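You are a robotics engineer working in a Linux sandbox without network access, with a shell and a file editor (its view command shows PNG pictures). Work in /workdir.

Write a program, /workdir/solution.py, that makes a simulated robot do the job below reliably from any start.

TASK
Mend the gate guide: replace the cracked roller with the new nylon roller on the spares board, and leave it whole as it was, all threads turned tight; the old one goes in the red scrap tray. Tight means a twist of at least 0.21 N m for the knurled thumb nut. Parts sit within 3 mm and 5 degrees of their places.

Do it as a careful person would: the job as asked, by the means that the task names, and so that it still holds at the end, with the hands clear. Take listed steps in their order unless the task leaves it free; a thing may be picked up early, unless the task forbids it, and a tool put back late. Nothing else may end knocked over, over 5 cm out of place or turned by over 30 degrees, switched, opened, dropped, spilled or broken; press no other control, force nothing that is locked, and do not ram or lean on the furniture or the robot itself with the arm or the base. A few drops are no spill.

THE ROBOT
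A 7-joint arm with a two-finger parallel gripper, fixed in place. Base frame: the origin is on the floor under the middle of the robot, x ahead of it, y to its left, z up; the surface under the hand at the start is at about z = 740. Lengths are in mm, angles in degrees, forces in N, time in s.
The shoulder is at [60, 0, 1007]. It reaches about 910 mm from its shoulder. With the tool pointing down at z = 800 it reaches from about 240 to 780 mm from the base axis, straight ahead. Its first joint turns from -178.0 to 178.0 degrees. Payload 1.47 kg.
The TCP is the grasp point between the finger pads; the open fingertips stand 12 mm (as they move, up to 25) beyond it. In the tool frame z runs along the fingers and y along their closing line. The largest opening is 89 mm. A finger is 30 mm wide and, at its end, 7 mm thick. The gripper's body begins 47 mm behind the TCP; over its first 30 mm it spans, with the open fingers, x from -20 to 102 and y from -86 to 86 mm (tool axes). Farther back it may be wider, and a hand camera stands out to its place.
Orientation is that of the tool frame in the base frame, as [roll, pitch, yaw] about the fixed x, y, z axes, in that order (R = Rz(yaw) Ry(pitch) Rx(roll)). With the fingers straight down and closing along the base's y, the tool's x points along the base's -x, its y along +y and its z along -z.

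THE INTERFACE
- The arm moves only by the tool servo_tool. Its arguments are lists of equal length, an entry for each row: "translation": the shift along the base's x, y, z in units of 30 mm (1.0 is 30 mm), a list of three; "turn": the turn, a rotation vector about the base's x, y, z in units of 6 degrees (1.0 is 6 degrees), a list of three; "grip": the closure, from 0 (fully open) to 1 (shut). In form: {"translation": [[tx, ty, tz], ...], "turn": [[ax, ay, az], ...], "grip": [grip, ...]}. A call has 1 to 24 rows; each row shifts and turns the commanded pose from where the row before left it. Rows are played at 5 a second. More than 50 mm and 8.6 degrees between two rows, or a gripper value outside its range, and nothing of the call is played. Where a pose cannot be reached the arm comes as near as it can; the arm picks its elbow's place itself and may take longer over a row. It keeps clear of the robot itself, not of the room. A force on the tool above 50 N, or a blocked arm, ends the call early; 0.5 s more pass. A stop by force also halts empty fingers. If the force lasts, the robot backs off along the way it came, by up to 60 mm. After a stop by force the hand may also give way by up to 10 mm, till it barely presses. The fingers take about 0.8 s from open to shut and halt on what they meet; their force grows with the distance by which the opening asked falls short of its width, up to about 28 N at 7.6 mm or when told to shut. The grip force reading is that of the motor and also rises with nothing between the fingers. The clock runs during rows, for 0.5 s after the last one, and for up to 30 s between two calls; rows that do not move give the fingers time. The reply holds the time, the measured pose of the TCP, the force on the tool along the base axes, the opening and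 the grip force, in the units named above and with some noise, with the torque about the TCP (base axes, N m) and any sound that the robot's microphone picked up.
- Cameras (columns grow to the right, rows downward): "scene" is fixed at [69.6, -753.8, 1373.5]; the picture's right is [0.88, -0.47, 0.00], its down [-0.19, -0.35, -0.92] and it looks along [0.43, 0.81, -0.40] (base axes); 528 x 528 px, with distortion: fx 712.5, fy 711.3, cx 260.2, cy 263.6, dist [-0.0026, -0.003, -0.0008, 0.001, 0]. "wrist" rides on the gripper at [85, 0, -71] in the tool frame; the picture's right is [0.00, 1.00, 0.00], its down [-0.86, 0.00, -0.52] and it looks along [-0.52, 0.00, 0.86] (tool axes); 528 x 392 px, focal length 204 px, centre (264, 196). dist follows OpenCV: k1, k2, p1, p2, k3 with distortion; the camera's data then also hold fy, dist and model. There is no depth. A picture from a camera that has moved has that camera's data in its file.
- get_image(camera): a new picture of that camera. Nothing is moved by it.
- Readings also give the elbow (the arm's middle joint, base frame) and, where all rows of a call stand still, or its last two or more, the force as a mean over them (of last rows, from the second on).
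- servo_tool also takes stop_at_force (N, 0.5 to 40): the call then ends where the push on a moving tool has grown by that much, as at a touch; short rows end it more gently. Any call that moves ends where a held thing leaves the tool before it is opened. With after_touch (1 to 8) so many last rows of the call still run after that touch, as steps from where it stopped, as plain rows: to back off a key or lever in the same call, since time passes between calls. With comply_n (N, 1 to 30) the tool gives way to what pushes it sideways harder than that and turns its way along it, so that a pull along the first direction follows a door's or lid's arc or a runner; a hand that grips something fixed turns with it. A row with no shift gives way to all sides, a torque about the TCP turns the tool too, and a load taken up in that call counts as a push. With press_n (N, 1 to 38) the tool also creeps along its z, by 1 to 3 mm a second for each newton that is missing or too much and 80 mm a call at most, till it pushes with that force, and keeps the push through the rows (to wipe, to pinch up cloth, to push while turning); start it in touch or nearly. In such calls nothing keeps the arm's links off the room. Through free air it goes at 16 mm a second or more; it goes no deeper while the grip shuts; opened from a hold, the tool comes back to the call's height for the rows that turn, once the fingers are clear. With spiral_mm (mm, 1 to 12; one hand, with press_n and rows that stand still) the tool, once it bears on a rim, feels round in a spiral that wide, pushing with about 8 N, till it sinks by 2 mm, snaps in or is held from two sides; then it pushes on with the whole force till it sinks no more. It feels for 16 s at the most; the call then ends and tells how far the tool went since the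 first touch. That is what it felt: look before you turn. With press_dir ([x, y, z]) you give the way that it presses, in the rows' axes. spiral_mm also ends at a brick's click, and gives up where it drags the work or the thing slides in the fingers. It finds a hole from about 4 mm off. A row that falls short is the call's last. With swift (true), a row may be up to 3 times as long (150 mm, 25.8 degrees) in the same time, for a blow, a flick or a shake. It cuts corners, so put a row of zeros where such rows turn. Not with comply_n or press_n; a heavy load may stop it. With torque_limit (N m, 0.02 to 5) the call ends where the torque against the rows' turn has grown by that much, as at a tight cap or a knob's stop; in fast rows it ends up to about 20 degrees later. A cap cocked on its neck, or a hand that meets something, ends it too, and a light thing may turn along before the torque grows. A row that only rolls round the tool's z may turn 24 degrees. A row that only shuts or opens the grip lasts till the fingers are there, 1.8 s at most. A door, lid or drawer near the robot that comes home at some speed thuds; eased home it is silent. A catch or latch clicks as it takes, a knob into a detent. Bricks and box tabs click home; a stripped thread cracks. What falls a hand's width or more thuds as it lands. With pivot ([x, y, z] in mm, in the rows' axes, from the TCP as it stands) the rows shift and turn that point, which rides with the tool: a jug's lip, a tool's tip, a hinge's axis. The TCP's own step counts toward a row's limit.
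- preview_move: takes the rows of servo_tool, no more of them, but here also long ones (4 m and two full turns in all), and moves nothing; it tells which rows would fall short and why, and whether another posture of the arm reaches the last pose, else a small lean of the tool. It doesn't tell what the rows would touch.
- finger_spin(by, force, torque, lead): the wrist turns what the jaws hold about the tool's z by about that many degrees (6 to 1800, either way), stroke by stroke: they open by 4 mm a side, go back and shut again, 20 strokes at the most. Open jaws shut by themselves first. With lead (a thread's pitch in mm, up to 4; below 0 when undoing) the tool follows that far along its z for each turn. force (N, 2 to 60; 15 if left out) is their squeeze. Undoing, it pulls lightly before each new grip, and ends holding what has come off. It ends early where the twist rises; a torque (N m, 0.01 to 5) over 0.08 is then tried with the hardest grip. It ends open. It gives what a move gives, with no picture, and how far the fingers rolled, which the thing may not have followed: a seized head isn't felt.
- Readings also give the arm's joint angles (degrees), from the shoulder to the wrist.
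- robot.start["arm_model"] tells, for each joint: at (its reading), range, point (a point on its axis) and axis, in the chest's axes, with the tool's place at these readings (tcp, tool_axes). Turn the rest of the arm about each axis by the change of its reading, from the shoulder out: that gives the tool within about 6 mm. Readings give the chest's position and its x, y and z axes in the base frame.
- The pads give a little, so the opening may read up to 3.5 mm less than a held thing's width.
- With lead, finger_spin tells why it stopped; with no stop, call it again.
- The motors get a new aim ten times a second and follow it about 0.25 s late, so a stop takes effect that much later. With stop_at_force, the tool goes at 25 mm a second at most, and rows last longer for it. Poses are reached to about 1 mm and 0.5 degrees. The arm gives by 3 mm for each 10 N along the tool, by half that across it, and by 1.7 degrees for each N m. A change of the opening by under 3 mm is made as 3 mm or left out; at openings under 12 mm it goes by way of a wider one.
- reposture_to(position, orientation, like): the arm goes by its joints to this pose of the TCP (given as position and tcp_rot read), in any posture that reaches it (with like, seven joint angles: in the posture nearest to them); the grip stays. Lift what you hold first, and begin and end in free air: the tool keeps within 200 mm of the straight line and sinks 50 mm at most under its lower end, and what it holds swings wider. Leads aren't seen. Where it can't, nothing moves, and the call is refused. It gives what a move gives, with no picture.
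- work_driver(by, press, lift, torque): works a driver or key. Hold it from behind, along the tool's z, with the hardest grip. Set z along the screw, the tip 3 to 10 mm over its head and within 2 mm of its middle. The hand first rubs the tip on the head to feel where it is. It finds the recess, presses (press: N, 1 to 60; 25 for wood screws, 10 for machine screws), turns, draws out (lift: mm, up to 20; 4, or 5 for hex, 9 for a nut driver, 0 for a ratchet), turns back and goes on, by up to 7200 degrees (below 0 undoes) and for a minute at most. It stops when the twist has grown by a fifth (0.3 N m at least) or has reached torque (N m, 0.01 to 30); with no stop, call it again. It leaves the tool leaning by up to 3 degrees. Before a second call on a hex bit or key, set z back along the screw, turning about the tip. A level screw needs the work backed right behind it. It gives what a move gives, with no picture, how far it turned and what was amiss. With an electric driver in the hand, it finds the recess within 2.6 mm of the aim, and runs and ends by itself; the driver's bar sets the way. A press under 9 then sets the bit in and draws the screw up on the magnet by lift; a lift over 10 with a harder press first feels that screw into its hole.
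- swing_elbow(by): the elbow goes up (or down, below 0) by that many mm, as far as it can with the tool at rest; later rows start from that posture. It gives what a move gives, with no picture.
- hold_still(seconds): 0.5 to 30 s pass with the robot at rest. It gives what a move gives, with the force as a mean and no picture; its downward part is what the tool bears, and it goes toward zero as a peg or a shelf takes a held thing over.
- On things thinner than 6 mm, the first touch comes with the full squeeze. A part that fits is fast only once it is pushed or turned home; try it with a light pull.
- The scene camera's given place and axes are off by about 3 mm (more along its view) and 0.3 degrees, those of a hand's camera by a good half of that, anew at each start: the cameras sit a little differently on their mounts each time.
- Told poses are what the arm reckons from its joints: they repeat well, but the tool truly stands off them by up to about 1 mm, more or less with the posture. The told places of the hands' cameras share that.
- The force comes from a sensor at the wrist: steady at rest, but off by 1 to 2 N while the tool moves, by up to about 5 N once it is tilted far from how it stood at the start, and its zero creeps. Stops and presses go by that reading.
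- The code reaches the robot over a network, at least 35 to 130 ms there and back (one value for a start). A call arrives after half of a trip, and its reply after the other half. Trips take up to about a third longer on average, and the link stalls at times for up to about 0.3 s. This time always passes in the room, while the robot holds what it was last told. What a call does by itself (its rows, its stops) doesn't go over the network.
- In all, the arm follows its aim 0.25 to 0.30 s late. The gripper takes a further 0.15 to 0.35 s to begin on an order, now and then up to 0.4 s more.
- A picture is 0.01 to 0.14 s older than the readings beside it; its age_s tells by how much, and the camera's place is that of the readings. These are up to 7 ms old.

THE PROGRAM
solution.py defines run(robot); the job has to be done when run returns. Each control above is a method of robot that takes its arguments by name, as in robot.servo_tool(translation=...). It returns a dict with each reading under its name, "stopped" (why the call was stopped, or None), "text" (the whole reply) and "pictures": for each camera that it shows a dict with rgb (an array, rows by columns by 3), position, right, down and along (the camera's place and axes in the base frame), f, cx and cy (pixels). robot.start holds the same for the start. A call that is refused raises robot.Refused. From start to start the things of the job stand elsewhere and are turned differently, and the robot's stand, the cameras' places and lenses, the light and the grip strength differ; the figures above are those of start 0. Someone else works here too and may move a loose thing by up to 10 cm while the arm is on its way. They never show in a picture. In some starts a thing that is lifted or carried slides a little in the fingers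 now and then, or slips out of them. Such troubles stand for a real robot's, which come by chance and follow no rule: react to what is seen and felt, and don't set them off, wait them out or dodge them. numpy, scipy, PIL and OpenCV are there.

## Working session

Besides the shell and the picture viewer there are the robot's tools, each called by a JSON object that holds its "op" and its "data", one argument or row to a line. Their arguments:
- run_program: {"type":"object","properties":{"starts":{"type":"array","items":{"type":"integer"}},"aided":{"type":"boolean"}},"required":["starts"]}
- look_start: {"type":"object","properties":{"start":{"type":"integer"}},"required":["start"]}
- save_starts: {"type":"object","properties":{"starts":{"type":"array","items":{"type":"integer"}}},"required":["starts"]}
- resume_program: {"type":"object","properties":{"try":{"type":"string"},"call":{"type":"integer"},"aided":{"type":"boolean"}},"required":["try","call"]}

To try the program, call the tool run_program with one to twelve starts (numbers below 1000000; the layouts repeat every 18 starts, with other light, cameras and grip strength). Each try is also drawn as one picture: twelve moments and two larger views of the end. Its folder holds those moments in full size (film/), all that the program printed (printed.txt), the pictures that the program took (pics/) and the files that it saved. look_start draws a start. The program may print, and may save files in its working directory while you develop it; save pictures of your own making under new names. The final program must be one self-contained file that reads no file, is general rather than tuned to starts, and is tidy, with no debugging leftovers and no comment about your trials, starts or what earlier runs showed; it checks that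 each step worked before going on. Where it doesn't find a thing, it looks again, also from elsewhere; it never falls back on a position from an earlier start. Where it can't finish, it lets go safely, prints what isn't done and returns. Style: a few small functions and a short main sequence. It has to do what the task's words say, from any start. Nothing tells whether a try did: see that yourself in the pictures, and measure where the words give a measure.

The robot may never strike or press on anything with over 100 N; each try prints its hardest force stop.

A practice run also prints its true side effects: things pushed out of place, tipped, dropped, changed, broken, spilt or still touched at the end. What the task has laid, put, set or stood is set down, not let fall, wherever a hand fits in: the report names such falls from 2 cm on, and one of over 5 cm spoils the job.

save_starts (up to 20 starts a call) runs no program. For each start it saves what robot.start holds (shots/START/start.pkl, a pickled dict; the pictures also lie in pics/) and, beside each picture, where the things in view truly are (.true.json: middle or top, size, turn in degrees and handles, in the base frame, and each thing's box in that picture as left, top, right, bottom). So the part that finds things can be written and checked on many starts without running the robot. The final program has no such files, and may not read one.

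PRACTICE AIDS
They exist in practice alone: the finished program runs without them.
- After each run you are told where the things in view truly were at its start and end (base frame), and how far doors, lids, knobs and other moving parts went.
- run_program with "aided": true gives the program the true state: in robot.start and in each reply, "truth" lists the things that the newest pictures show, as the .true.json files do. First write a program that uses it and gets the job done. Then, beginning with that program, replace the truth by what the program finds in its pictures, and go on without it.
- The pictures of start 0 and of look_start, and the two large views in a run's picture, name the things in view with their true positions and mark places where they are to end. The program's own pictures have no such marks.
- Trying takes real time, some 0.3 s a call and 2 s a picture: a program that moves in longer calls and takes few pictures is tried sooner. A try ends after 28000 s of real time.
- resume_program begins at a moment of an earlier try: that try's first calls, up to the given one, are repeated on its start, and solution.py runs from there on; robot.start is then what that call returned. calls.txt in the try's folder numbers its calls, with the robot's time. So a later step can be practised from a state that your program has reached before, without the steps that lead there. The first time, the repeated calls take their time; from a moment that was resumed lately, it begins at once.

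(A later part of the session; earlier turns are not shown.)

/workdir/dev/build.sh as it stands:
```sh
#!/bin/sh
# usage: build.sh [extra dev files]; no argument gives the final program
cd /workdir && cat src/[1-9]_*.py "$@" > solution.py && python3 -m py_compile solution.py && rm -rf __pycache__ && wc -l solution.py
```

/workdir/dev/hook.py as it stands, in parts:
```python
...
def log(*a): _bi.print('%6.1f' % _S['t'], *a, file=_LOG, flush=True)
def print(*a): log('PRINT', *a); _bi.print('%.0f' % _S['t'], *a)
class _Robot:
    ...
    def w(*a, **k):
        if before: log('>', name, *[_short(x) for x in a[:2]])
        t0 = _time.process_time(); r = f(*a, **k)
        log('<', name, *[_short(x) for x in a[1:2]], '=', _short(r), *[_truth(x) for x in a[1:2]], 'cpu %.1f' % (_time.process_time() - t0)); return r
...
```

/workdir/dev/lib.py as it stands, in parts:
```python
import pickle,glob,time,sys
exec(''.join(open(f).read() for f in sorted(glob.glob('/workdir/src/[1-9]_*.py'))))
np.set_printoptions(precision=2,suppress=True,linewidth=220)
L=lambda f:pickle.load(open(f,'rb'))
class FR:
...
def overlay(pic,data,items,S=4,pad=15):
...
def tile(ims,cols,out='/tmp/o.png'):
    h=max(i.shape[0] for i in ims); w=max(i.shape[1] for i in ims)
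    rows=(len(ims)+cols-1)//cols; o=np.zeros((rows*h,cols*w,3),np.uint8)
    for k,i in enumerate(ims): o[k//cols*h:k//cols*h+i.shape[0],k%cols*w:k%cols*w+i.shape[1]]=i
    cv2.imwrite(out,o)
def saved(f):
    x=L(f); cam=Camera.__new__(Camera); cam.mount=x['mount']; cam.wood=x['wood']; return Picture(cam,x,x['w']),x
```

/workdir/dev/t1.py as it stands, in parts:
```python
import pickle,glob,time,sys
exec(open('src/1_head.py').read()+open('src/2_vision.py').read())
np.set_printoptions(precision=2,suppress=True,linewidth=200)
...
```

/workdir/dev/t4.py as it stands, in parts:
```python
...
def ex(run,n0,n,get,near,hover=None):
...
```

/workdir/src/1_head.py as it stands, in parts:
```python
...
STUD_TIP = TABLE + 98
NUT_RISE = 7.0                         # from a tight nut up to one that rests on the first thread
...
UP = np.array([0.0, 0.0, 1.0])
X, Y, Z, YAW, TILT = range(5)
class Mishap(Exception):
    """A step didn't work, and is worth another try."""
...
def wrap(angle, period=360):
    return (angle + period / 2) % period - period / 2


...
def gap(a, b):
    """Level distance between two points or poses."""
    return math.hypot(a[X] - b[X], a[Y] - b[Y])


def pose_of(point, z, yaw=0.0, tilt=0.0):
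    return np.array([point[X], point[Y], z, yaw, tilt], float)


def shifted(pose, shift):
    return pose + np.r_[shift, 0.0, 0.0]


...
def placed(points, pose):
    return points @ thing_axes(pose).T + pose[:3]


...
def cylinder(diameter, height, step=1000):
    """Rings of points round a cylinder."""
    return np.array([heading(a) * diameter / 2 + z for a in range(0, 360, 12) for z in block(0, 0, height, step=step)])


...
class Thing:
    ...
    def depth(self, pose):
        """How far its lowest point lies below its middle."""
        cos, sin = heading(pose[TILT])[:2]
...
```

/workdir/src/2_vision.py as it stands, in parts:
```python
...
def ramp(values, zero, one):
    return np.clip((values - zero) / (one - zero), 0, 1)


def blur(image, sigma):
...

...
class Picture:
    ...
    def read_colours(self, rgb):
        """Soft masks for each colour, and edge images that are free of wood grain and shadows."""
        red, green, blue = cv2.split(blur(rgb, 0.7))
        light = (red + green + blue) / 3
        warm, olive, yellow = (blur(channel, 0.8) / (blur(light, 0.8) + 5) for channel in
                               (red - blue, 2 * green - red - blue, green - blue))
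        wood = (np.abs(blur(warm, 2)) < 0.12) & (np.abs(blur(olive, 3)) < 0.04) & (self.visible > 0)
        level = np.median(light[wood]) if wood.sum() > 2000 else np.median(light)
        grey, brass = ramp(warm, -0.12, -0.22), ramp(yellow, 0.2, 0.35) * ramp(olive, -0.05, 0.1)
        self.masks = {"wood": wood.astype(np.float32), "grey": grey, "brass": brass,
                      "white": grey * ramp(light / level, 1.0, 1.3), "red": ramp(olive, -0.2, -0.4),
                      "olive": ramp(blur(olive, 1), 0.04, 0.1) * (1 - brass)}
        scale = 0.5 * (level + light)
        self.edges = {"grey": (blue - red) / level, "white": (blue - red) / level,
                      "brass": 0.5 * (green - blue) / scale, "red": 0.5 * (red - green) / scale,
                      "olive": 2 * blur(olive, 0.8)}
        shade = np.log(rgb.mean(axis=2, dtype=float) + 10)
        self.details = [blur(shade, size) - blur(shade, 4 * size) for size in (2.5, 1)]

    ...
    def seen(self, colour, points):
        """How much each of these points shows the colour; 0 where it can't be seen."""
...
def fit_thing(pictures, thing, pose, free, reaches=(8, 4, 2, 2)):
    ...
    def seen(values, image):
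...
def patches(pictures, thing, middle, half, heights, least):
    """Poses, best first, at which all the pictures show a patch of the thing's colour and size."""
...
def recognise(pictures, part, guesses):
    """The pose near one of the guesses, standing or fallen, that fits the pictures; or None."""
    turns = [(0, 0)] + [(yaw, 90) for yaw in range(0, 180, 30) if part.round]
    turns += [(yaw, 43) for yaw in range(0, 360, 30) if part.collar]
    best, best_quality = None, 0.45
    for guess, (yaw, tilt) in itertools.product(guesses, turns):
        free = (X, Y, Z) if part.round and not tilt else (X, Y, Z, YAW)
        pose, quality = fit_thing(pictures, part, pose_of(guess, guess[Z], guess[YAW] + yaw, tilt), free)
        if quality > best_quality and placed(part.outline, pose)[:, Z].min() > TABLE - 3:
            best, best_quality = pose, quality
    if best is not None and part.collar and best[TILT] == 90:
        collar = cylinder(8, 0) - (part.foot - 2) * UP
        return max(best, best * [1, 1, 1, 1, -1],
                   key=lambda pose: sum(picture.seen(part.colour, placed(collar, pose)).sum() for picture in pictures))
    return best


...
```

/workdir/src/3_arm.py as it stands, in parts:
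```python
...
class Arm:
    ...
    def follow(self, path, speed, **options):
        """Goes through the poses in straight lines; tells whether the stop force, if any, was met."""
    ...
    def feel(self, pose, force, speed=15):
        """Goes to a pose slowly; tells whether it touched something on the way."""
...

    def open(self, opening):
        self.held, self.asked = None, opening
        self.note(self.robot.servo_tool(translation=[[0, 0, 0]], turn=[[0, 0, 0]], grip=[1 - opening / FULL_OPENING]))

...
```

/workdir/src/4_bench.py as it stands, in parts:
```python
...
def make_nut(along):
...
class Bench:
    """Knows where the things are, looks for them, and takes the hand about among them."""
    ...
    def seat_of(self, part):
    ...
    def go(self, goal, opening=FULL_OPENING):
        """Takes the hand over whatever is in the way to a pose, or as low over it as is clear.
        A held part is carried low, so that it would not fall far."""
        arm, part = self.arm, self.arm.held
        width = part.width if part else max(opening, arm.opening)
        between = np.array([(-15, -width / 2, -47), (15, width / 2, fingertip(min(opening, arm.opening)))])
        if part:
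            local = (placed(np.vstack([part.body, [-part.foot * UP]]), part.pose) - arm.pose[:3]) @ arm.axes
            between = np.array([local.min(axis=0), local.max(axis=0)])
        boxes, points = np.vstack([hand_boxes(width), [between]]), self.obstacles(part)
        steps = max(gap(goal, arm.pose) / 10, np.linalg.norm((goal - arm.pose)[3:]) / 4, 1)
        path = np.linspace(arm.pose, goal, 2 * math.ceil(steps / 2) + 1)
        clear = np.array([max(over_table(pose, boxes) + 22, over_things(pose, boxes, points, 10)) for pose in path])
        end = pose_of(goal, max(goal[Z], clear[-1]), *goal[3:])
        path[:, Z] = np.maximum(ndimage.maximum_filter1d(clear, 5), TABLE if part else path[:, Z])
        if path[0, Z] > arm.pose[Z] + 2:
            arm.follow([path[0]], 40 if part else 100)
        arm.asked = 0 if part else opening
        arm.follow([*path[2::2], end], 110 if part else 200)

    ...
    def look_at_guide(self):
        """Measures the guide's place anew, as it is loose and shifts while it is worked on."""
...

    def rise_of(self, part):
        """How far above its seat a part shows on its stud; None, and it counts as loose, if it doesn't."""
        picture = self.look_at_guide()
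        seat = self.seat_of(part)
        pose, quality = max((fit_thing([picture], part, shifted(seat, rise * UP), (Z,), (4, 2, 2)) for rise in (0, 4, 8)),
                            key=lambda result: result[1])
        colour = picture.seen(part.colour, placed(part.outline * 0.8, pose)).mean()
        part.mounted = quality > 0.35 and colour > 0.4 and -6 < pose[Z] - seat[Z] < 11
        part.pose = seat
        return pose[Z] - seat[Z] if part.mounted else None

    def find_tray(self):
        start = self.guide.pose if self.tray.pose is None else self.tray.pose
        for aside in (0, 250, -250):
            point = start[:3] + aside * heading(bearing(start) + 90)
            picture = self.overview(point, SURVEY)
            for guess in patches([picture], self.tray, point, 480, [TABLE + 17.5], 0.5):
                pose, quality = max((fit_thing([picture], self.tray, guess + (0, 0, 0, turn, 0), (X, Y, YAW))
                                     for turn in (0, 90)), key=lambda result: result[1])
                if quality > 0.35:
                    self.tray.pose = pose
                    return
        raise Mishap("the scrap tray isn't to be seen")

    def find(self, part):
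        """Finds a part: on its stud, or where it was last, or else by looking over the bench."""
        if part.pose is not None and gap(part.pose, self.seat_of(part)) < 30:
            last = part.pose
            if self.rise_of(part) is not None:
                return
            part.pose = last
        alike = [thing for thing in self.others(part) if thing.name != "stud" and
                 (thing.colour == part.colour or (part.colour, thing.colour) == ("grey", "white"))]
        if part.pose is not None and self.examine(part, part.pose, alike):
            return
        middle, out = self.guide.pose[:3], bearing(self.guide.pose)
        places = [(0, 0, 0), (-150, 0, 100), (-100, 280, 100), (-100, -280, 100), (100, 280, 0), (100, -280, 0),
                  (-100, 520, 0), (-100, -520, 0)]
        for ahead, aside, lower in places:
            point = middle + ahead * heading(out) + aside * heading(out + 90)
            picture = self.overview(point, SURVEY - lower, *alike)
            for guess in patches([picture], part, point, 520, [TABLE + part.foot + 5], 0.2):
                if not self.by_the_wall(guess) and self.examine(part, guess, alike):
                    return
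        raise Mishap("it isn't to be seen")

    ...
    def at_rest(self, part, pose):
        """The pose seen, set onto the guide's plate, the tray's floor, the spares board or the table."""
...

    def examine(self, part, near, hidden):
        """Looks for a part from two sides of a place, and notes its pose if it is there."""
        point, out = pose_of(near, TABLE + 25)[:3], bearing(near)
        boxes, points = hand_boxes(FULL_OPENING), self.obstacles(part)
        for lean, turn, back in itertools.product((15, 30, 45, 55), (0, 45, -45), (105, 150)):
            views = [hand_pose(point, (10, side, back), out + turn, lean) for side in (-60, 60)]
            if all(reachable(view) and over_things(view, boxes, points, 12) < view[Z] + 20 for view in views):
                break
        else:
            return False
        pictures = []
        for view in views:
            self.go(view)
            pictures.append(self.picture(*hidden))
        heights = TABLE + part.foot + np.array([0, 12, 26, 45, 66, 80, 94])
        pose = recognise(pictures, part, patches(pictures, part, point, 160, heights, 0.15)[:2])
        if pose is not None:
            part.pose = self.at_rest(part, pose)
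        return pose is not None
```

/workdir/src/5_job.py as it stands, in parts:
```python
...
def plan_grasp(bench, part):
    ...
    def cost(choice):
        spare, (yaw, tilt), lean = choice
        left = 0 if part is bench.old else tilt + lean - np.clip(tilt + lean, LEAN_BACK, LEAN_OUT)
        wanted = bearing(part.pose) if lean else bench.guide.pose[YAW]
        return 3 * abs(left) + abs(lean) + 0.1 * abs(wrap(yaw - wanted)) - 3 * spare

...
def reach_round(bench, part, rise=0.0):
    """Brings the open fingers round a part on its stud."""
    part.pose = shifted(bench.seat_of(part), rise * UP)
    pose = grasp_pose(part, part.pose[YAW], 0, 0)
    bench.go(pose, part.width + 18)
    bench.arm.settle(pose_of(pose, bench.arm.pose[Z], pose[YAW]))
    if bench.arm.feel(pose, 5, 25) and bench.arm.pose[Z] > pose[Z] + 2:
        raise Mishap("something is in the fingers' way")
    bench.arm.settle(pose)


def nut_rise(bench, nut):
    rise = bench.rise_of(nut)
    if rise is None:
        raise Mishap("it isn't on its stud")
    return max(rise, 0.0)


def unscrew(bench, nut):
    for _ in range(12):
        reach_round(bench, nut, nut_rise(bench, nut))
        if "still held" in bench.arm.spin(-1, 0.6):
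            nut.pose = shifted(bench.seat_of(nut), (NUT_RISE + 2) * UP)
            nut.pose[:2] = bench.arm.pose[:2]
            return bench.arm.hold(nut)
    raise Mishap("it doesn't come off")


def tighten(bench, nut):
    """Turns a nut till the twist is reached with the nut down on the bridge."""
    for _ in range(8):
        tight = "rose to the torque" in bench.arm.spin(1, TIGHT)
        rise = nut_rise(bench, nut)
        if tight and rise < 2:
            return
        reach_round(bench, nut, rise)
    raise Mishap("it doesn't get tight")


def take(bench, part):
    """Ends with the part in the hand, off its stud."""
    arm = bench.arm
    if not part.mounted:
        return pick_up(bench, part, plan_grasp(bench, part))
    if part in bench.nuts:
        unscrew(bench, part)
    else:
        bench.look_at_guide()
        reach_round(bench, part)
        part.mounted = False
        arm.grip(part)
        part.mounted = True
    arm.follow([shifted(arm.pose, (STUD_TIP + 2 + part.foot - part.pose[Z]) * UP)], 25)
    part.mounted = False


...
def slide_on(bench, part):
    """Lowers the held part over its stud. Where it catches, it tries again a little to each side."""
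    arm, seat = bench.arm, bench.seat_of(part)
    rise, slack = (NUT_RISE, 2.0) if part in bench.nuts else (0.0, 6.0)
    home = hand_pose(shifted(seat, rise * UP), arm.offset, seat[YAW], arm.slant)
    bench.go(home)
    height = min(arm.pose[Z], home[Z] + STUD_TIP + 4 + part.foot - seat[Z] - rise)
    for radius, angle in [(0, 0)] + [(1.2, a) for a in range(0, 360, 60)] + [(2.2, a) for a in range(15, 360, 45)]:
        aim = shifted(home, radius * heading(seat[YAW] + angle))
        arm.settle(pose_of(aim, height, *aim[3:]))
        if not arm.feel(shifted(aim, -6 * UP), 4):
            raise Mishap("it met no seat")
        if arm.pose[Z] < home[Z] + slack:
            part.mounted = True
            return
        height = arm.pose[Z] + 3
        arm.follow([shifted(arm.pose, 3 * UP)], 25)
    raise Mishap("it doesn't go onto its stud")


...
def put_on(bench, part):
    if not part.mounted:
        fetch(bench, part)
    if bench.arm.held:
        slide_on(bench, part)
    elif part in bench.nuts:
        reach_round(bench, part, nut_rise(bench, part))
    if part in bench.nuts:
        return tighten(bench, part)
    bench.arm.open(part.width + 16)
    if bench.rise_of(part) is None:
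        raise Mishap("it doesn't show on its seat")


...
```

```bash
cd /workdir && cat > dev/ed.py <<'E'
H,V,A,B,J=['/workdir/src/'+n for n in ('1_head.py','2_vision.py','3_arm.py','4_bench.py','5_job.py')]
def sub(f,a,b):
    s=open(f).read(); assert s.count(a)==1,(s.count(a),f,a); open(f,'w').write(s.replace(a,b))
def between(f,a,b,new):
    s=open(f).read(); i=s.index(a); j=s.index(b,i) if b else len(s); open(f,'w').write(s[:i]+new+s[j:])
E
python3 - <<'E'
exec(open('/workdir/dev/ed.py').read())
sub(J,'0.1 * abs(wrap(yaw - wanted))','0.03 * abs(wrap(yaw - wanted))')
sub(V,'''        self.masks = {"wood"''','''        glare = ramp(light, 185, 215) * cv2.dilate(blur(brass, 1), np.ones((17, 17)))
        self.masks = {"wood"''')
sub(V,'"grey": grey, "brass": brass,','"grey": grey, "brass": np.maximum(brass, glare),')
sub(V,'''                      "brass": 0.5 * (green - blue) / scale, "red": 0.5 * (red - green) / scale,
                      "olive": 2 * blur(olive, 0.8)}''','''                      "brass": np.maximum(0.5 * (green - blue) / scale, 0.2 * ramp(light / level, 1.4, 2.6)),
                      "red": 0.5 * (red - green) / scale, "olive": 2 * blur(olive, 0.8)}''')
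sub(V,'''        free = (X, Y, Z) if part.round and not tilt else (X, Y, Z, YAW)
        pose, quality = fit_thing(pictures, part, pose_of(guess, guess[Z], guess[YAW] + yaw, tilt), free)
''','''        free = (X, Y) if part.round and not tilt else (X, Y, YAW)
        pose = pose_of(guess, guess[Z] - part.foot, guess[YAW] + yaw, tilt)
        pose, _ = fit_thing(pictures, part, shifted(pose, part.depth(pose) * UP), free, (6, 4))
        pose, quality = fit_thing(pictures, part, pose, (*free, Z), (3, 3, 2))
''')
between(B,'    def rise_of','    def find_tray','''    def rise_of(self, part):
        """How far above its seat a part shows on its stud."""
        picture = self.look_at_guide()
        seat = self.seat_of(part)
        part.pose, quality = max((fit_thing([picture], part, shifted(seat, rise * UP), (Z,), (4, 2, 2)) for rise in (0, 4, 8)),
                                 key=lambda result: result[1])
        colour = picture.seen(part.colour, placed(part.outline * 0.8, part.pose)).mean()
        if quality < 0.4 or colour < 0.4 or not self.seated(part):
            part.pose, part.mounted = seat, False
            self.find(part)
        if not part.mounted:
            raise Mishap("it isn't on its stud")
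        return part.pose[Z] - seat[Z]

    def seated(self, part):
        seat = self.seat_of(part)
        return gap(part.pose, seat) < 4 and -6 < part.pose[Z] - seat[Z] < (12 if part.collar else 6)

''')
sub(B,'''        if part.pose is not None and gap(part.pose, self.seat_of(part)) < 30:
            last = part.pose
            if self.rise_of(part) is not None:
                return
            part.pose = last
''','')
sub(B,'"""Finds a part: on its stud, or where it was last, or else by looking over the bench."""','"""Finds a part: near where it was last, or else by looking over the bench."""')
sub(B,'''            part.pose = self.at_rest(part, pose)
''','''            part.pose = self.at_rest(part, pose)
            part.mounted = self.seated(part)
''')
sub(B,'''        if path[0, Z] > arm.pose[Z] + 2:
            arm.follow([path[0]], 40 if part else 100)
''','''        if path[0, Z] > arm.pose[Z] + 2:
            arm.lift(path[0, Z] - arm.pose[Z])
''')
sub(A,'''    def open(self, opening):''','''    def lift(self, height):
        """Goes straight up; lets go of a part that doesn't come along freely."""
        if not self.held:
            self.follow([shifted(self.pose, height * UP)], 100)
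        elif self.feel(shifted(self.pose, height * UP), 9, 25):
            self.open(self.held.width + 16)
            raise Mishap("it is caught")

    def open(self, opening):''')
between(J,'def nut_rise','def unscrew','')
s=open(J).read().replace('nut_rise(bench, nut)','bench.rise_of(nut)').replace('nut_rise(bench, part)','bench.rise_of(part)'); open(J,'w').write(s)
sub(J,'''    part.pose = shifted(bench.seat_of(part), rise * UP)
''','''    part.pose = shifted(bench.seat_of(part), np.clip(rise, 0, NUT_RISE) * UP)
''')
sub(J,'''    arm.follow([shifted(arm.pose, (STUD_TIP + 2 + part.foot - part.pose[Z]) * UP)], 25)
''','''    arm.lift(STUD_TIP + 2 + part.foot - part.pose[Z])
''')
sub(J,'''        arm.follow([shifted(arm.pose, 3 * UP)], 25)
''','''        arm.lift(3)
''')
sub(J,'''    if bench.rise_of(part) is None:
        raise Mishap("it doesn't show on its seat")
''','''    bench.rise_of(part)
''')
E
cat > dev/t8.py <<'E'
exec(open('/workdir/dev/t4.py').read().split("ex('008_start5',5,36")[0])
for run,a,b,t in L('/tmp/cases.pkl'):
    n0=int(run.split('start')[1]); n=int(a[-7:-4])
    def get(b):
        c=[p for p in (*b.nuts,b.spacer) if p.name in t['name']]
        return min(c,key=lambda p: 0 if p.pose is None else gap(p.pose,t['centre']))
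    ex(run,n0,n,get,t['centre'][:2])
ex('008_start5',5,36,lambda b:b.new,(169,-527))
ex('008_start0',0,56,lambda b:b.nuts[0],(476,182))
ex('011_start5',5,17,lambda b:b.nuts[1],(207,-447))
for n in (15,16):
    pic,x=saved('/workdir/runs/011_start5/p%03d.pkl'%n); nut=make_nut(0)
    p,q=fit_thing([pic],nut,np.array((207.6,-447.03,838,0,0)),(Z,),(4,2,2)); print(p,q,pic.seen('brass',placed(nut.outline*.8,p)).mean())
E
python3 dev/t8.py
```

```text
27 spacer [433.98 329.01 745.39   0.     0.  ] truth [434.0, 330.0, 746.0] 0 
32 spacer [434.45 329.14 744.6    0.     0.  ] truth [434.0, 330.0, 746.0] 0 
32 thumb nut [433.21 249.09 751.74   0.     0.  ] truth [433.0, 249.0, 748.0] 0 
36 spacer [482.26 296.48 745.97   0.     0.  ] truth [482.0, 297.0, 746.0] 0 
40 spacer [516.38 275.88 745.56   0.     0.  ] truth [516.0, 276.0, 746.0] 0 
40 thumb nut [431.64 248.28 749.48  10.17  43.  ] truth [433.0, 249.0, 748.0] 0 
40 thumb nut [481.64 184.27 751.44   0.     0.  ] truth [482.0, 185.0, 748.0] 0 
43 spacer [434.28 328.05 744.67   0.     0.  ] truth [434.0, 329.0, 746.0] 0 
48 thumb nut [481.66 184.43 749.86   0.     0.  ] truth [482.0, 185.0, 748.0] 0 
53 thumb nut [482.13 184.28 751.16   0.     0.  ] truth [433.0, 249.0, 748.0] 0 
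53 thumb nut [482.13 184.28 751.16   0.     0.  ] truth [482.0, 185.0, 748.0] 0 
59 thumb nut [483.81 186.28 752.09   0.     0.  ] truth [484.0, 187.0, 748.0] 0 
62 thumb nut [486.86 203.41 751.69   0.     0.  ] truth [487.0, 204.0, 748.0] 0 
69 thumb nut [433.16 248.53 750.2    0.     0.  ] truth [433.0, 249.0, 748.0] 0 
32 spacer None truth [430.0, 303.0, 746.0] 0 
37 spacer [430.79 303.79 745.37   0.     0.  ] truth [430.0, 303.0, 746.0] 0 
37 thumb nut [398.73 240.45 751.1   59.39  43.  ] truth [398.0, 240.0, 748.0] 0 
61 spacer [430.56 303.76 744.71   0.     0.  ] truth [430.0, 303.0, 746.0] 0 
61 thumb nut [398.63 240.23 750.01   0.     0.  ] truth [398.0, 240.0, 748.0] 0 
143 spacer [431.5  303.81 746.35   0.     0.  ] truth [430.0, 303.0, 746.0] 0 
143 thumb nut [399.59 242.11 753.87  96.98  43.  ] truth [398.0, 240.0, 748.0] 0 
27 spacer [424.9  364.01 746.02   0.     0.  ] truth [424.0, 365.0, 746.0] 0 
27 thumb nut [392.19 299.56 751.45   0.     0.  ] truth [392.0, 300.0, 748.0] 0 
32 spacer [424.99 363.96 744.71   0.     0.  ] truth [424.0, 365.0, 746.0] 0 
32 thumb nut [392.02 299.52 751.5    0.     0.  ] truth [392.0, 300.0, 748.0] 0 
51 spacer [425.13 364.16 744.76   0.     0.  ] truth [424.0, 365.0, 746.0] 0 
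51 thumb nut [392.6  300.86 752.88 107.64  43.  ] truth [392.0, 300.0, 748.0] 0 
29 spacer [ 331.53 -334.96  747.07    0.      0.  ] truth [331.0, -337.0, 746.0] 0 
29 thumb nut [ 268.41 -304.14  753.35   -3.36   43.  ] truth [268.0, -306.0, 748.0] 0 
39 thumb nut [ 204.52 -335.55  750.43    0.      0.  ] truth [203.0, -337.0, 748.0] 0 
36 new roller None truth [171.0, -526.0, 786.0] 0 
56 thumb nut [476.48 182.33 757.96  88.   -90.  ] truth [476.0, 186.0, 755.0] 90 
17 thumb nut [ 207.67 -446.6   841.16    0.      0.  ] truth [209.0, -445.0, 838.0] 0 
[ 207.6  -447.03  842.27    0.      0.  ] 0.7348041105613624 0.7598476
[ 207.6  -447.03  841.99    0.      0.  ] 0.7772779215734934 0.8020002
```

```bash
cd /workdir && python3 - <<'E'
exec(open('/workdir/dev/ed.py').read())
sub(V,'''    turns += [(yaw, 43) for yaw in range(0, 360, 30) if part.collar]
''','')
sub(V,'''    for guess, (yaw, tilt) in itertools.product(guesses, turns):
''','''    for guess, (yaw, tilt), height in itertools.product(guesses, turns, ((), (Z,))):
''')
sub(V,'free, (6, 4))','free + height, (7, 4))')
sub(V,'''        if quality > best_quality and''','''        quality -= 0.05 * bool(tilt)
        if quality > best_quality and''')
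sub(V,"if best is not None and part.collar and best[TILT] == 90:","if best is not None and part.collar and best[TILT]:")
sub(B,'''        pose = recognise(pictures, part, patches(pictures, part, point, 160, heights, 0.15)[:2])
''','''        pose = recognise(pictures, part, patches(pictures, part, point, 160, heights, 0.15)[:2] + [near])
''')
sub(B,'''        if pose is not None:
            part.pose = self.at_rest(part, pose)
            part.mounted = self.seated(part)
        return pose is not None
''','''        if pose is None:
            return False
        part.pose = self.at_rest(part, pose)
        part.mounted = self.seated(part)
        return gap(pose, near) < 30 or not again or self.examine(part, pose, hidden, False)
''')
sub(B,'def examine(self, part, near, hidden):','def examine(self, part, near, hidden, again=True):')
sub(B,'''and notes its pose if it is there."""''','''and notes its pose if it is there.
        One that shows some way off is measured again from over it."""''')
E
python3 dev/t8.py | awk '{print}' | tail -22
```

```text
69 thumb nut [433.16 248.53 750.2    0.     0.  ] truth [433.0, 249.0, 748.0] 0 
32 spacer None truth [430.0, 303.0, 746.0] 0 
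37 spacer [430.85 303.82 745.41   0.     0.  ] truth [430.0, 303.0, 746.0] 0 
37 thumb nut [398.87 240.57 751.22   0.     0.  ] truth [398.0, 240.0, 748.0] 0 
61 spacer [430.56 303.76 744.73   0.     0.  ] truth [430.0, 303.0, 746.0] 0 
61 thumb nut [398.63 240.23 750.01   0.     0.  ] truth [398.0, 240.0, 748.0] 0 
143 spacer [431.5  303.81 746.35   0.     0.  ] truth [430.0, 303.0, 746.0] 0 
143 thumb nut [399.33 240.79 751.36   0.     0.  ] truth [398.0, 240.0, 748.0] 0 
27 spacer [424.9  364.01 746.02   0.     0.  ] truth [424.0, 365.0, 746.0] 0 
27 thumb nut [392.19 299.56 751.45   0.     0.  ] truth [392.0, 300.0, 748.0] 0 
32 spacer [424.99 363.96 744.71   0.     0.  ] truth [424.0, 365.0, 746.0] 0 
32 thumb nut [392.01 299.52 751.5    0.     0.  ] truth [392.0, 300.0, 748.0] 0 
51 spacer [425.13 364.16 744.75   0.     0.  ] truth [424.0, 365.0, 746.0] 0 
51 thumb nut [392.34 299.69 752.28   0.     0.  ] truth [392.0, 300.0, 748.0] 0 
29 spacer [ 331.53 -334.96  747.07    0.      0.  ] truth [331.0, -337.0, 746.0] 0 
29 thumb nut [ 267.86 -303.78  753.38    0.      0.  ] truth [268.0, -306.0, 748.0] 0 
39 thumb nut [ 204.52 -335.55  750.43    0.      0.  ] truth [203.0, -337.0, 748.0] 0 
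36 new roller [ 168.94 -527.03  785.4     0.      0.  ] truth [171.0, -526.0, 786.0] 0 
56 thumb nut [476.89 182.2  759.16  89.14 -90.  ] truth [476.0, 186.0, 755.0] 90 
17 thumb nut [ 207.67 -446.6   841.16    0.      0.  ] truth [209.0, -445.0, 838.0] 0 
[ 207.6  -447.03  842.27    0.      0.  ] 0.7348041105613624 0.7598476
[ 207.6  -447.03  841.99    0.      0.  ] 0.7772779215734934 0.8020002
```

```bash
cd /workdir && sed -i 's/if tight and rise < 2:/if tight and rise < 3:/' src/5_job.py && dev/build.sh dev/hook.py
```

```text
1071 solution.py
```

{"op": "run_program", "data": {
  "starts": [1,5,12,10],
  "aided": true
}}

```text
start 1: the program ran to its end; ended at 1280 s after 426 calls; force stops 0; side effects: none; picture: runs/012_start1/film.png
truly, at the start (base frame, mm): gate guide base middle [542.0, 239.0, 789.0], turned -128.0 degrees; nylon roller middle [569.0, 274.0, 786.0], turned -128.0 degrees; roller spacer middle [569.0, 274.0, 812.0], turned -128.0 degrees; nylon roller middle [724.0, 530.0, 775.0], turned -78.0 degrees; roller spacer middle [514.0, 204.0, 812.0], turned -128.0 degrees; guide bridge middle [542.0, 239.0, 823.0], turned -128.0 degrees; knurled thumb nut middle [569.0, 274.0, 835.0], turned -128.0 degrees; knurled thumb nut middle [514.0, 204.0, 835.0], turned -128.0 degrees; cracked roller middle [514.0, 204.0, 786.0], turned -128.0 degrees; guide scrap top [695.0, 15.0, 744.0], turned -109.0 degrees
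truly, at the end (base frame, mm): gate guide base middle [541.0, 239.0, 789.0], turned -128.0 degrees; nylon roller middle [569.0, 274.0, 786.0], turned -128.0 degrees; roller spacer middle [569.0, 274.0, 812.0], turned -128.0 degrees; nylon roller middle [513.0, 204.0, 786.0], turned -71.0 degrees; roller spacer middle [513.0, 203.0, 812.0], turned -130.0 degrees; guide bridge middle [540.0, 238.0, 823.0], turned -128.0 degrees; knurled thumb nut middle [569.0, 274.0, 835.0], turned 180.0 degrees; knurled thumb nut middle [513.0, 203.0, 835.0], turned -177.0 degrees; cracked roller middle [697.0, 16.0, 764.0], turned -134.0 degrees; guide scrap top [695.0, 15.0, 744.0], turned -109.0 degrees
797 put on the bridge: the fingers don't hold it
1280 The gate guide is mended.

start 5: the program ran to its end; ended at 1236 s after 381 calls; force stops 0; side effects: none; picture: runs/012_start5/film.png
truly, at the start (base frame, mm): gate guide base middle [190.0, -486.0, 789.0], turned -116.0 degrees; nylon roller middle [210.0, -446.0, 786.0], turned -116.0 degrees; roller spacer middle [210.0, -446.0, 812.0], turned -116.0 degrees; nylon roller middle [330.0, -583.0, 760.0], turned -148.0 degrees; roller spacer middle [170.0, -526.0, 812.0], turned -116.0 degrees; guide bridge middle [190.0, -486.0, 823.0], turned -116.0 degrees; knurled thumb nut middle [210.0, -446.0, 835.0], turned -116.0 degrees; knurled thumb nut middle [170.0, -526.0, 835.0], turned -116.0 degrees; cracked roller middle [170.0, -526.0, 786.0], turned -116.0 degrees; guide scrap top [-14.0, -527.0, 744.0], turned 171.0 degrees; spares board middle [492.0, -525.0, 747.0], turned 175.0 degrees
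truly, at the end (base frame, mm): gate guide base middle [188.0, -486.0, 789.0], turned -116.0 degrees; nylon roller middle [208.0, -445.0, 786.0], turned -116.0 degrees; roller spacer middle [208.0, -445.0, 812.0], turned -116.0 degrees; nylon roller middle [168.0, -526.0, 786.0], turned -148.0 degrees; roller spacer middle [168.0, -526.0, 812.0], turned -59.0 degrees; guide bridge middle [188.0, -486.0, 823.0], turned -116.0 degrees; knurled thumb nut middle [208.0, -445.0, 835.0], turned -101.0 degrees; knurled thumb nut middle [169.0, -526.0, 835.0], turned -102.0 degrees; cracked roller middle [-14.0, -529.0, 764.0], turned -116.0 degrees; guide scrap top [-14.0, -527.0, 744.0], turned 171.0 degrees; red scrap tray middle [-14.0, -527.0, 757.0], turned 171.0 degrees; leaflet middle [248.0, -750.0, 873.0], turned -180.0 degrees
1236 The gate guide is mended.

start 12: the program ran to its end; ended at 1187 s after 335 calls; force stops 0; side effects: none; picture: runs/012_start12/film.png
truly, at the start (base frame, mm): gate guide base middle [251.0, -466.0, 789.0], turned -175.0 degrees; nylon roller middle [296.0, -462.0, 786.0], turned -175.0 degrees; roller spacer middle [296.0, -462.0, 812.0], turned -175.0 degrees; nylon roller middle [254.0, -590.0, 760.0], turned 144.0 degrees; roller spacer middle [206.0, -469.0, 812.0], turned -175.0 degrees; guide bridge middle [251.0, -466.0, 823.0], turned -175.0 degrees; knurled thumb nut middle [296.0, -462.0, 835.0], turned -175.0 degrees; knurled thumb nut middle [206.0, -469.0, 835.0], turned -175.0 degrees; cracked roller middle [206.0, -469.0, 786.0], turned -175.0 degrees; guide scrap top [-8.0, -557.0, 744.0], turned -172.0 degrees; red scrap tray middle [-8.0, -557.0, 757.0], turned -172.0 degrees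; leaflet middle [260.0, -750.0, 873.0], turned 180.0 degrees
truly, at the end (base frame, mm): gate guide base middle [250.0, -463.0, 789.0], turned -176.0 degrees; nylon roller middle [295.0, -460.0, 786.0], turned -176.0 degrees; roller spacer middle [295.0, -460.0, 812.0], turned -176.0 degrees; nylon roller middle [205.0, -467.0, 786.0], turned 144.0 degrees; roller spacer middle [205.0, -467.0, 812.0], turned -178.0 degrees; guide bridge middle [250.0, -464.0, 823.0], turned -176.0 degrees; knurled thumb nut middle [295.0, -460.0, 835.0], turned 1.0 degrees; knurled thumb nut middle [205.0, -467.0, 835.0], turned 104.0 degrees; cracked roller middle [-7.0, -556.0, 764.0], turned -175.0 degrees; guide scrap top [-8.0, -557.0, 744.0], turned -172.0 degrees; red scrap tray middle [-8.0, -557.0, 757.0], turned -172.0 degrees; leaflet middle [260.0, -750.0, 873.0], turned 180.0 degrees
1187 The gate guide is mended.

start 10: the program ran to its end; ended at 1190 s after 370 calls; force stops 0; side effects: none; picture: runs/012_start10/film.png
truly, at the start (base frame, mm): gate guide base middle [552.0, 301.0, 789.0], turned -96.0 degrees; nylon roller middle [556.0, 346.0, 786.0], turned -96.0 degrees; roller spacer middle [556.0, 346.0, 812.0], turned -96.0 degrees; nylon roller middle [576.0, 495.0, 760.0], turned -126.0 degrees; roller spacer middle [547.0, 256.0, 812.0], turned -96.0 degrees; guide bridge middle [552.0, 301.0, 823.0], turned -96.0 degrees; knurled thumb nut middle [556.0, 346.0, 835.0], turned -96.0 degrees; knurled thumb nut middle [547.0, 256.0, 835.0], turned -96.0 degrees; cracked roller middle [547.0, 256.0, 786.0], turned -96.0 degrees; guide scrap top [588.0, 83.0, 744.0], turned -110.0 degrees
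truly, at the end (base frame, mm): gate guide base middle [554.0, 303.0, 789.0], turned -96.0 degrees; nylon roller middle [558.0, 347.0, 786.0], turned -96.0 degrees; roller spacer middle [558.0, 347.0, 812.0], turned -96.0 degrees; nylon roller middle [549.0, 258.0, 786.0], turned -112.0 degrees; roller spacer middle [549.0, 258.0, 812.0], turned -104.0 degrees; guide bridge middle [554.0, 302.0, 823.0], turned -96.0 degrees; knurled thumb nut middle [558.0, 348.0, 835.0], turned -20.0 degrees; knurled thumb nut middle [549.0, 258.0, 835.0], turned 143.0 degrees; cracked roller middle [590.0, 84.0, 764.0], turned -102.0 degrees; guide scrap top [588.0, 83.0, 744.0], turned -110.0 degrees; red scrap tray middle [588.0, 83.0, 757.0], turned -110.0 degrees
517 take off the thumb nut: the fingers don't hold it
1190 The gate guide is mended.
```

```bash
cd /workdir; cat > dev/rep.py <<'E'
import sys,re
for run in sys.argv[1:]:
    T=open(run+'/log.txt').read().split('\n'); out=[]; ins=None; likes=[]
    for l in T:
        if ' finger ' in l:
            m=re.search(r'j \[.*?\] (\S*) ?(.*)',l); w=m.group(2)
            out.append('%s%s'%(m.group(1).split('.')[0],'' if not w else 'H' if 'still held' in w else 'T' if 'rose to the torque' in w else '<'+w[:60]+'>'))
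        elif '< rise_of' in l: out.append('(%s)'%re.search(r'= (\S+)',l).group(1)[:4])
        elif '> slide_on' in l: ins=0
        elif ins is not None and 'servo' in l and re.search(r'servo_ \d+ 4 ',l) and 'stopped' in l: ins+=1
        elif '< slide_on' in l: out.append('%s:%d'%(l.split()[3][:3],ins)); ins=None
        elif 'PRINT' in l: out.append('!%s %s!'%(l.split()[0],l.split('PRINT')[1][:75]))
        elif ' like ' in l: likes.append(float(l.split()[-1]))
        elif '< find ' in l and 'TRUTH [' in l:
            p=[float(v) for v in re.search(r'\[(.*?)\]',l).group(1).split()]; t=eval(re.search(r'TRUTH (\[.*?\])',l).group(1))
            d=((p[0]-t[0])**2+(p[1]-t[1])**2)**.5; tt=int(l.split(' cpu')[0].split()[-1])
            if d>3.2 or p[4] or tt>3: out.append('FIND%s%s/%s'%(l.split()[0],[round(v) for v in p],t+[tt]))
        elif 'repost' in l: out.append('REPOST')
    print(run.split('/')[-1],'like>=%.2f'%min(likes or [0]),' '.join(out))
E
python3 dev/rep.py runs/012_*
```

```text
012_start1 like>=0.90 (-1.9) -890 (1.01) -880 (4.33) -520H (2.45) -880 (5.41) -890 (6.49) -530H new:1 (-0.5) REPOST spa:1 (1.32) !797.3  put on the bridge: the fingers don't hold it! bri:6 (1.56) thu:1 1110 (1.43) 1059T (-2.2) thu:1 1090 (4.05) 1080 (2.36) 1T (2.21) !1280.1  The gate guide is mended.!
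012_start10 like>=0.85 (-0.4) -860 (2.47) -850 (5.69) -670H (0.27) -850 (3.11) -850 (6.22) -490H !517.2  take off the thumb nut: the fingers don't hold it! REPOST new:2 (-0.5) spa:1 (1.34) bri:1 (2.07) thu:1 1130 (3.05) 1029T (-0.0) thu:1 1120 (3.77) 1051T (0.19) !1189.8  The gate guide is mended.!
012_start12 like>=0.89 (-0.0) -840 (2.24) -810 (4.69) -810H (0.13) -800 (3.02) -790 (5.60) -610H new:1 (0.14) spa:1 (0.62) bri:5 (-0.5) thu:1 1160 (2.62) 1012T (-0.9) thu:1 1170 (3.51) 1016T (0.13) !1186.6  The gate guide is mended.!
012_start5 like>=0.92 (0.07) -920 (3.42) -920 (6.60) -560H (1.15) -920 (4.56) -920 (7.89) -550H new:1 (1.45) spa:5 (2.32) bri:6 (0.64) thu:1 1050 (4.65) 1050 (0.90) 83T (0.62) thu:1 1050 REPOST (5.01) 1010 (1.54) 122T (1.02) !1235.7  The gate guide is mended.!
```

View /workdir/runs/012_start1/film.png

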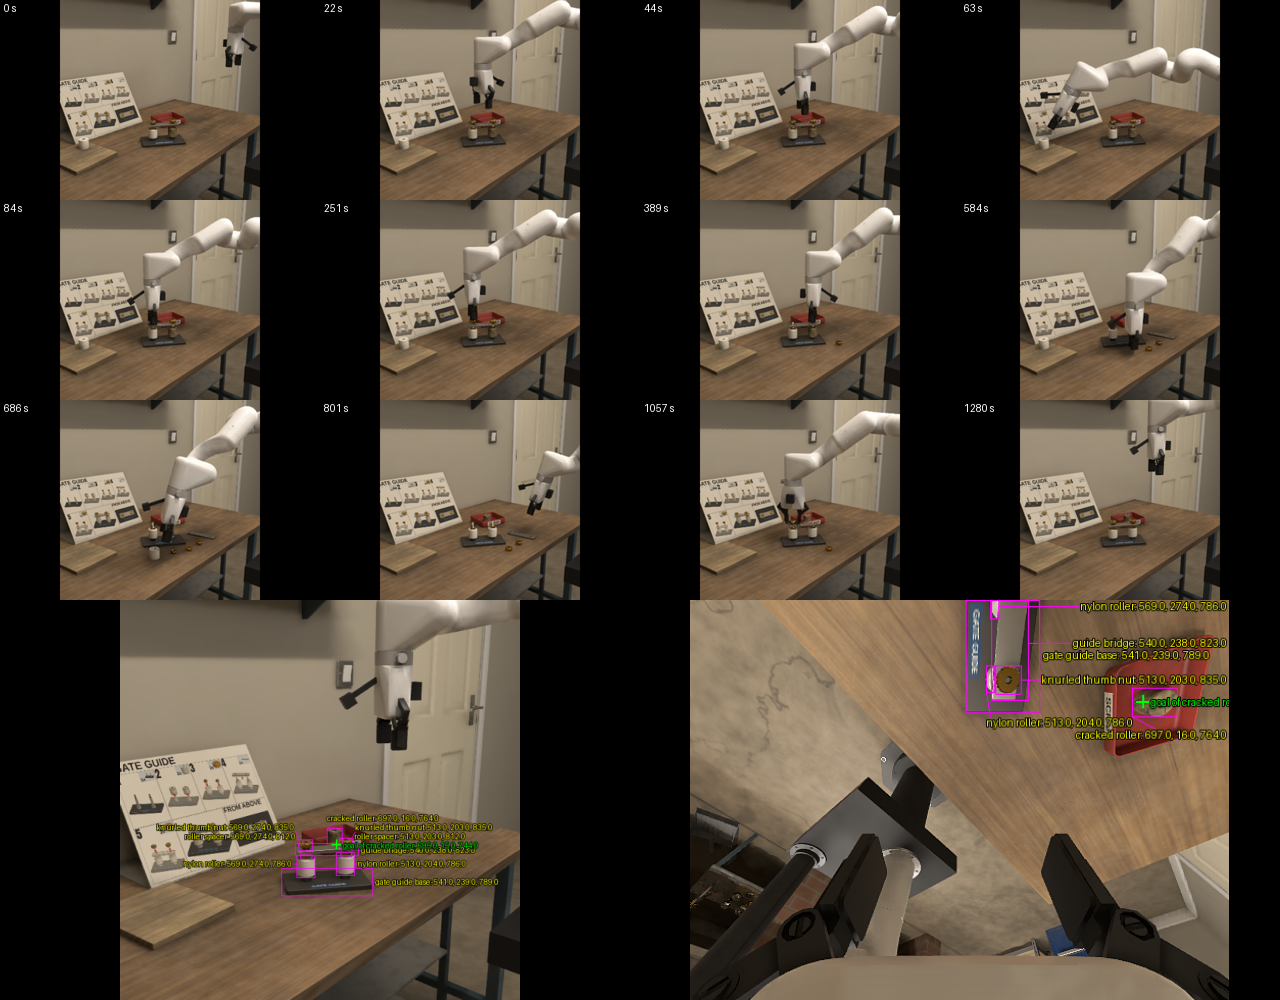

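```bash
cd /workdir && cat > dev/ins.py <<'E'
import sys,re,numpy as np
np.set_printoptions(precision=1,suppress=True)
for run in sys.argv[1:]:
    T=open(run+'/log.txt').read().split('\n'); on=False; g=None
    for l in T:
        if '    track' in l: g=np.array([float(v) for v in re.search(r'\[(.*?)\]',l).group(1).split()])
        if '< pick_up' in l or '< find' in l and 'TRUTH [' in l: last=l
        if '< find' in l: fl=l
        if '> slide_on' in l:
            on=True; name=l.split()[3][:6]; c,s=np.cos(np.radians(g[3])),np.sin(np.radians(g[3])); R=np.array([[c,s],[-s,c]]); pts=[]
        elif on and 'servo' in l and 'stopped' in l:
            p=np.array(eval(re.search(r'(\[.*?\])',l).group(1))); pts.append(np.r_[R@(p[:2]-g[:2]),p[2]])
        elif on and ('< slide_on' in l or 'PRINT' in l):
            on=False; print(run[-11:],name,*pts)
E
python3 dev/ins.py runs/012_*; grep -h '< find bridge\|< pick_up bridge\|< slide_on bridge\|< find spacer\|< pick_up spacer\|< slide_on spacer' runs/012_start5/log.txt runs/012_start12/log.txt runs/012_start1/log.txt | sed 's/  */ /g' | cut -c1-130
```

```text
/012_start1 new [-44.7   0.3 807.5]
/012_start1 spacer [-44.7  -0.3 832.7]
/012_start1 bridge [-196.7  -32.1  789.2]
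/012_start1 bridge [ -0.3   0.1 862.4] [  0.2  -0.1 863. ] [  0.1   0.7 863. ] [ -1.    0.4 855.7] [ -1.3  -0.6 856. ] [ -1.5  -0.9 848.9]
/012_start1 thumb [ 44.4  -0.3 862.7]
/012_start1 thumb [-44.7  -0.1 863.4]
012_start10 new [-45.1   0.2 839.4] [-42.6  -0.9 807.3]
012_start10 spacer [-45.2   0.4 831.9]
012_start10 bridge [  0.2   0.1 845.8]
012_start10 thumb [ 45.2   0.7 863.9]
012_start10 thumb [-44.5   0.  863.5]
012_start12 new [-44.8  -0.8 807.7]
012_start12 spacer [-44.6  -0.5 831.9]
012_start12 bridge [ -0.1  -0.1 863.8] [  1.5  -0.4 864.4] [  0.8   0.7 864. ] [ -1.1   0.2 862.9] [ -1.6  -0.6 845. ]
012_start12 thumb [ 44.9   0.  863.2]
012_start12 thumb [-44.8  -0.1 863.2]
/012_start5 new [ 44.5   0.3 808.8]
/012_start5 spacer [ 44.9   0.4 842.6] [ 46.5   0.6 844.8] [ 45.5   1.1 843.8] [ 44.7   0.8 842.8] [ 44.2   0.2 832.6]
/012_start5 bridge [  0.5  -0.3 863.5] [  2.    0.3 863.7] [  1.2   1.2 863.8] [ -0.2   0.7 862.3] [ -0.4  -0.  862.6] [ -0.7  -0.1 844.9]
/012_start5 thumb [ 45.    0.2 861.8]
/012_start5 thumb [-44.7   0.4 863.4]
 660.7 < find spacer[ 266.98 -342.96 746. 0. 0. ] = None TRUTH [268.0, -342.0, 746.0] -59.0 0 cpu 2.7
 676.5 < pick_up spacer[ 266.98 -342.96 746. 0. 0. ] = None TRUTH [267.0, -341.0, 746.0] -59.0 0 cpu 0.5
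 711.0 < slide_on spacer[ 168.12 -526.97 812.1 -116.4 0.3 ] = None TRUTH [169.0, -526.0, 812.0] -59.0 1 cpu 0.5
 726.6 < find bridge[ 60.08 -358.63 744. -90.1 0. ] = None TRUTH [62.0, -358.0, 744.0] -90.0 0 cpu 1.5
 740.1 < pick_up bridge[ 60.08 -358.63 744. -90.1 0. ] = None TRUTH [61.0, -358.0, 744.0] -90.0 0 cpu 0.5
 779.8 < slide_on bridge[ 187.79 -486.41 822.9 -116.1 -0.1 ] = None TRUTH [188.0, -486.0, 823.0] -116.0 0 cpu 0.5
 679.4 < find spacer[ 332.02 -336.39 746. 0. 0. ] = None TRUTH [331.0, -338.0, 746.0] -175.0 0 cpu 2.0
 693.1 < pick_up spacer[ 332.02 -336.39 746. 0. 0. ] = None TRUTH [331.0, -337.0, 746.0] -175.0 0 cpu 0.4
 704.4 < slide_on spacer[ 206.52 -467.18 811.9 4.9 0.1 ] = None TRUTH [205.0, -468.0, 812.0] -175.0 0 cpu 0.4
 720.1 < find bridge[ 108.43 -350.32 744. -112.61 0. ] = None TRUTH [108.0, -352.0, 744.0] 67.0 0 cpu 1.4
 739.0 < pick_up bridge[ 108.43 -350.32 744. -112.61 0. ] = None TRUTH [108.0, -353.0, 744.0] 67.0 0 cpu 0.7
 767.8 < slide_on bridge[ 249.22 -464.3 822.8 4.3 -0.1 ] = None TRUTH [251.0, -465.0, 823.0] -176.0 0 cpu 0.5
 736.1 < find spacer[430.59 303.26 746. 0. 0. ] = None TRUTH [430.0, 302.0, 746.0] -129.0 0 cpu 2.2
 756.3 < pick_up spacer[430.59 303.26 746. 0. 0. ] = None TRUTH [429.0, 303.0, 746.0] -129.0 0 cpu 0.3
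 766.1 < slide_on spacer[514.62 204.4 811.9 52. -0.2 ] = None TRUTH [514.0, 204.0, 812.0] -129.0 0 cpu 0.3
 780.5 < find bridge[446.28 65.16 744. 9.24 0. ] = None TRUTH [446.0, 64.0, 744.0] -171.0 0 cpu 1.4
 795.4 < pick_up bridge[446.28 65.16 744. 9.24 0. ] = None TRUTH [446.0, 65.0, 744.0] -170.0 0 cpu 0.5
 806.2 < find bridge[445.36 66.3 744. 9.04 0. ] = None TRUTH [445.0, 65.0, 744.0] -171.0 0 cpu 1.2
 821.4 < pick_up bridge[445.36 66.3 744. 9.04 0. ] = None TRUTH [445.0, 66.0, 744.0] -171.0 0 cpu 0.5
 856.6 < slide_on bridge[541.9 238.38 826.7 51.9 -0. ] = None TRUTH [541.0, 238.0, 827.0] -128.0 0 cpu 0.4
```

```bash
cd /workdir && cat > /tmp/v.py <<'E'
exec(open('/workdir/dev/lib.py').read())
import re
ims=[]; br=Bench(FR(0)).bridge
for run in ('012_start5','012_start12'):
    T=open(f'/workdir/runs/{run}/log.txt').read().split('\n')
    i=[k for k,l in enumerate(T) if '< find bridge' in l][-1]
    pose=np.array([float(v) for v in re.search(r'\[(.*?)\]',T[i]).group(1).split()])
    ns=[int(l.split()[2]) for l in T[:i] if ' pic ' in l][-2:]
    for n in ns:
        pic,x=saved(f'/workdir/runs/{run}/p%03d.pkl'%n)
        items=[(br.outline,'grey',pose)]+[(cylinder(9,0)+(a,0,4),'grey',pose) for a in (45,-45)]
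        im=overlay(pic,x,items,S=5,pad=8); ims.append(im)
tile(ims,4)
E
python3 /tmp/v.py
```

```text
(no output)
```

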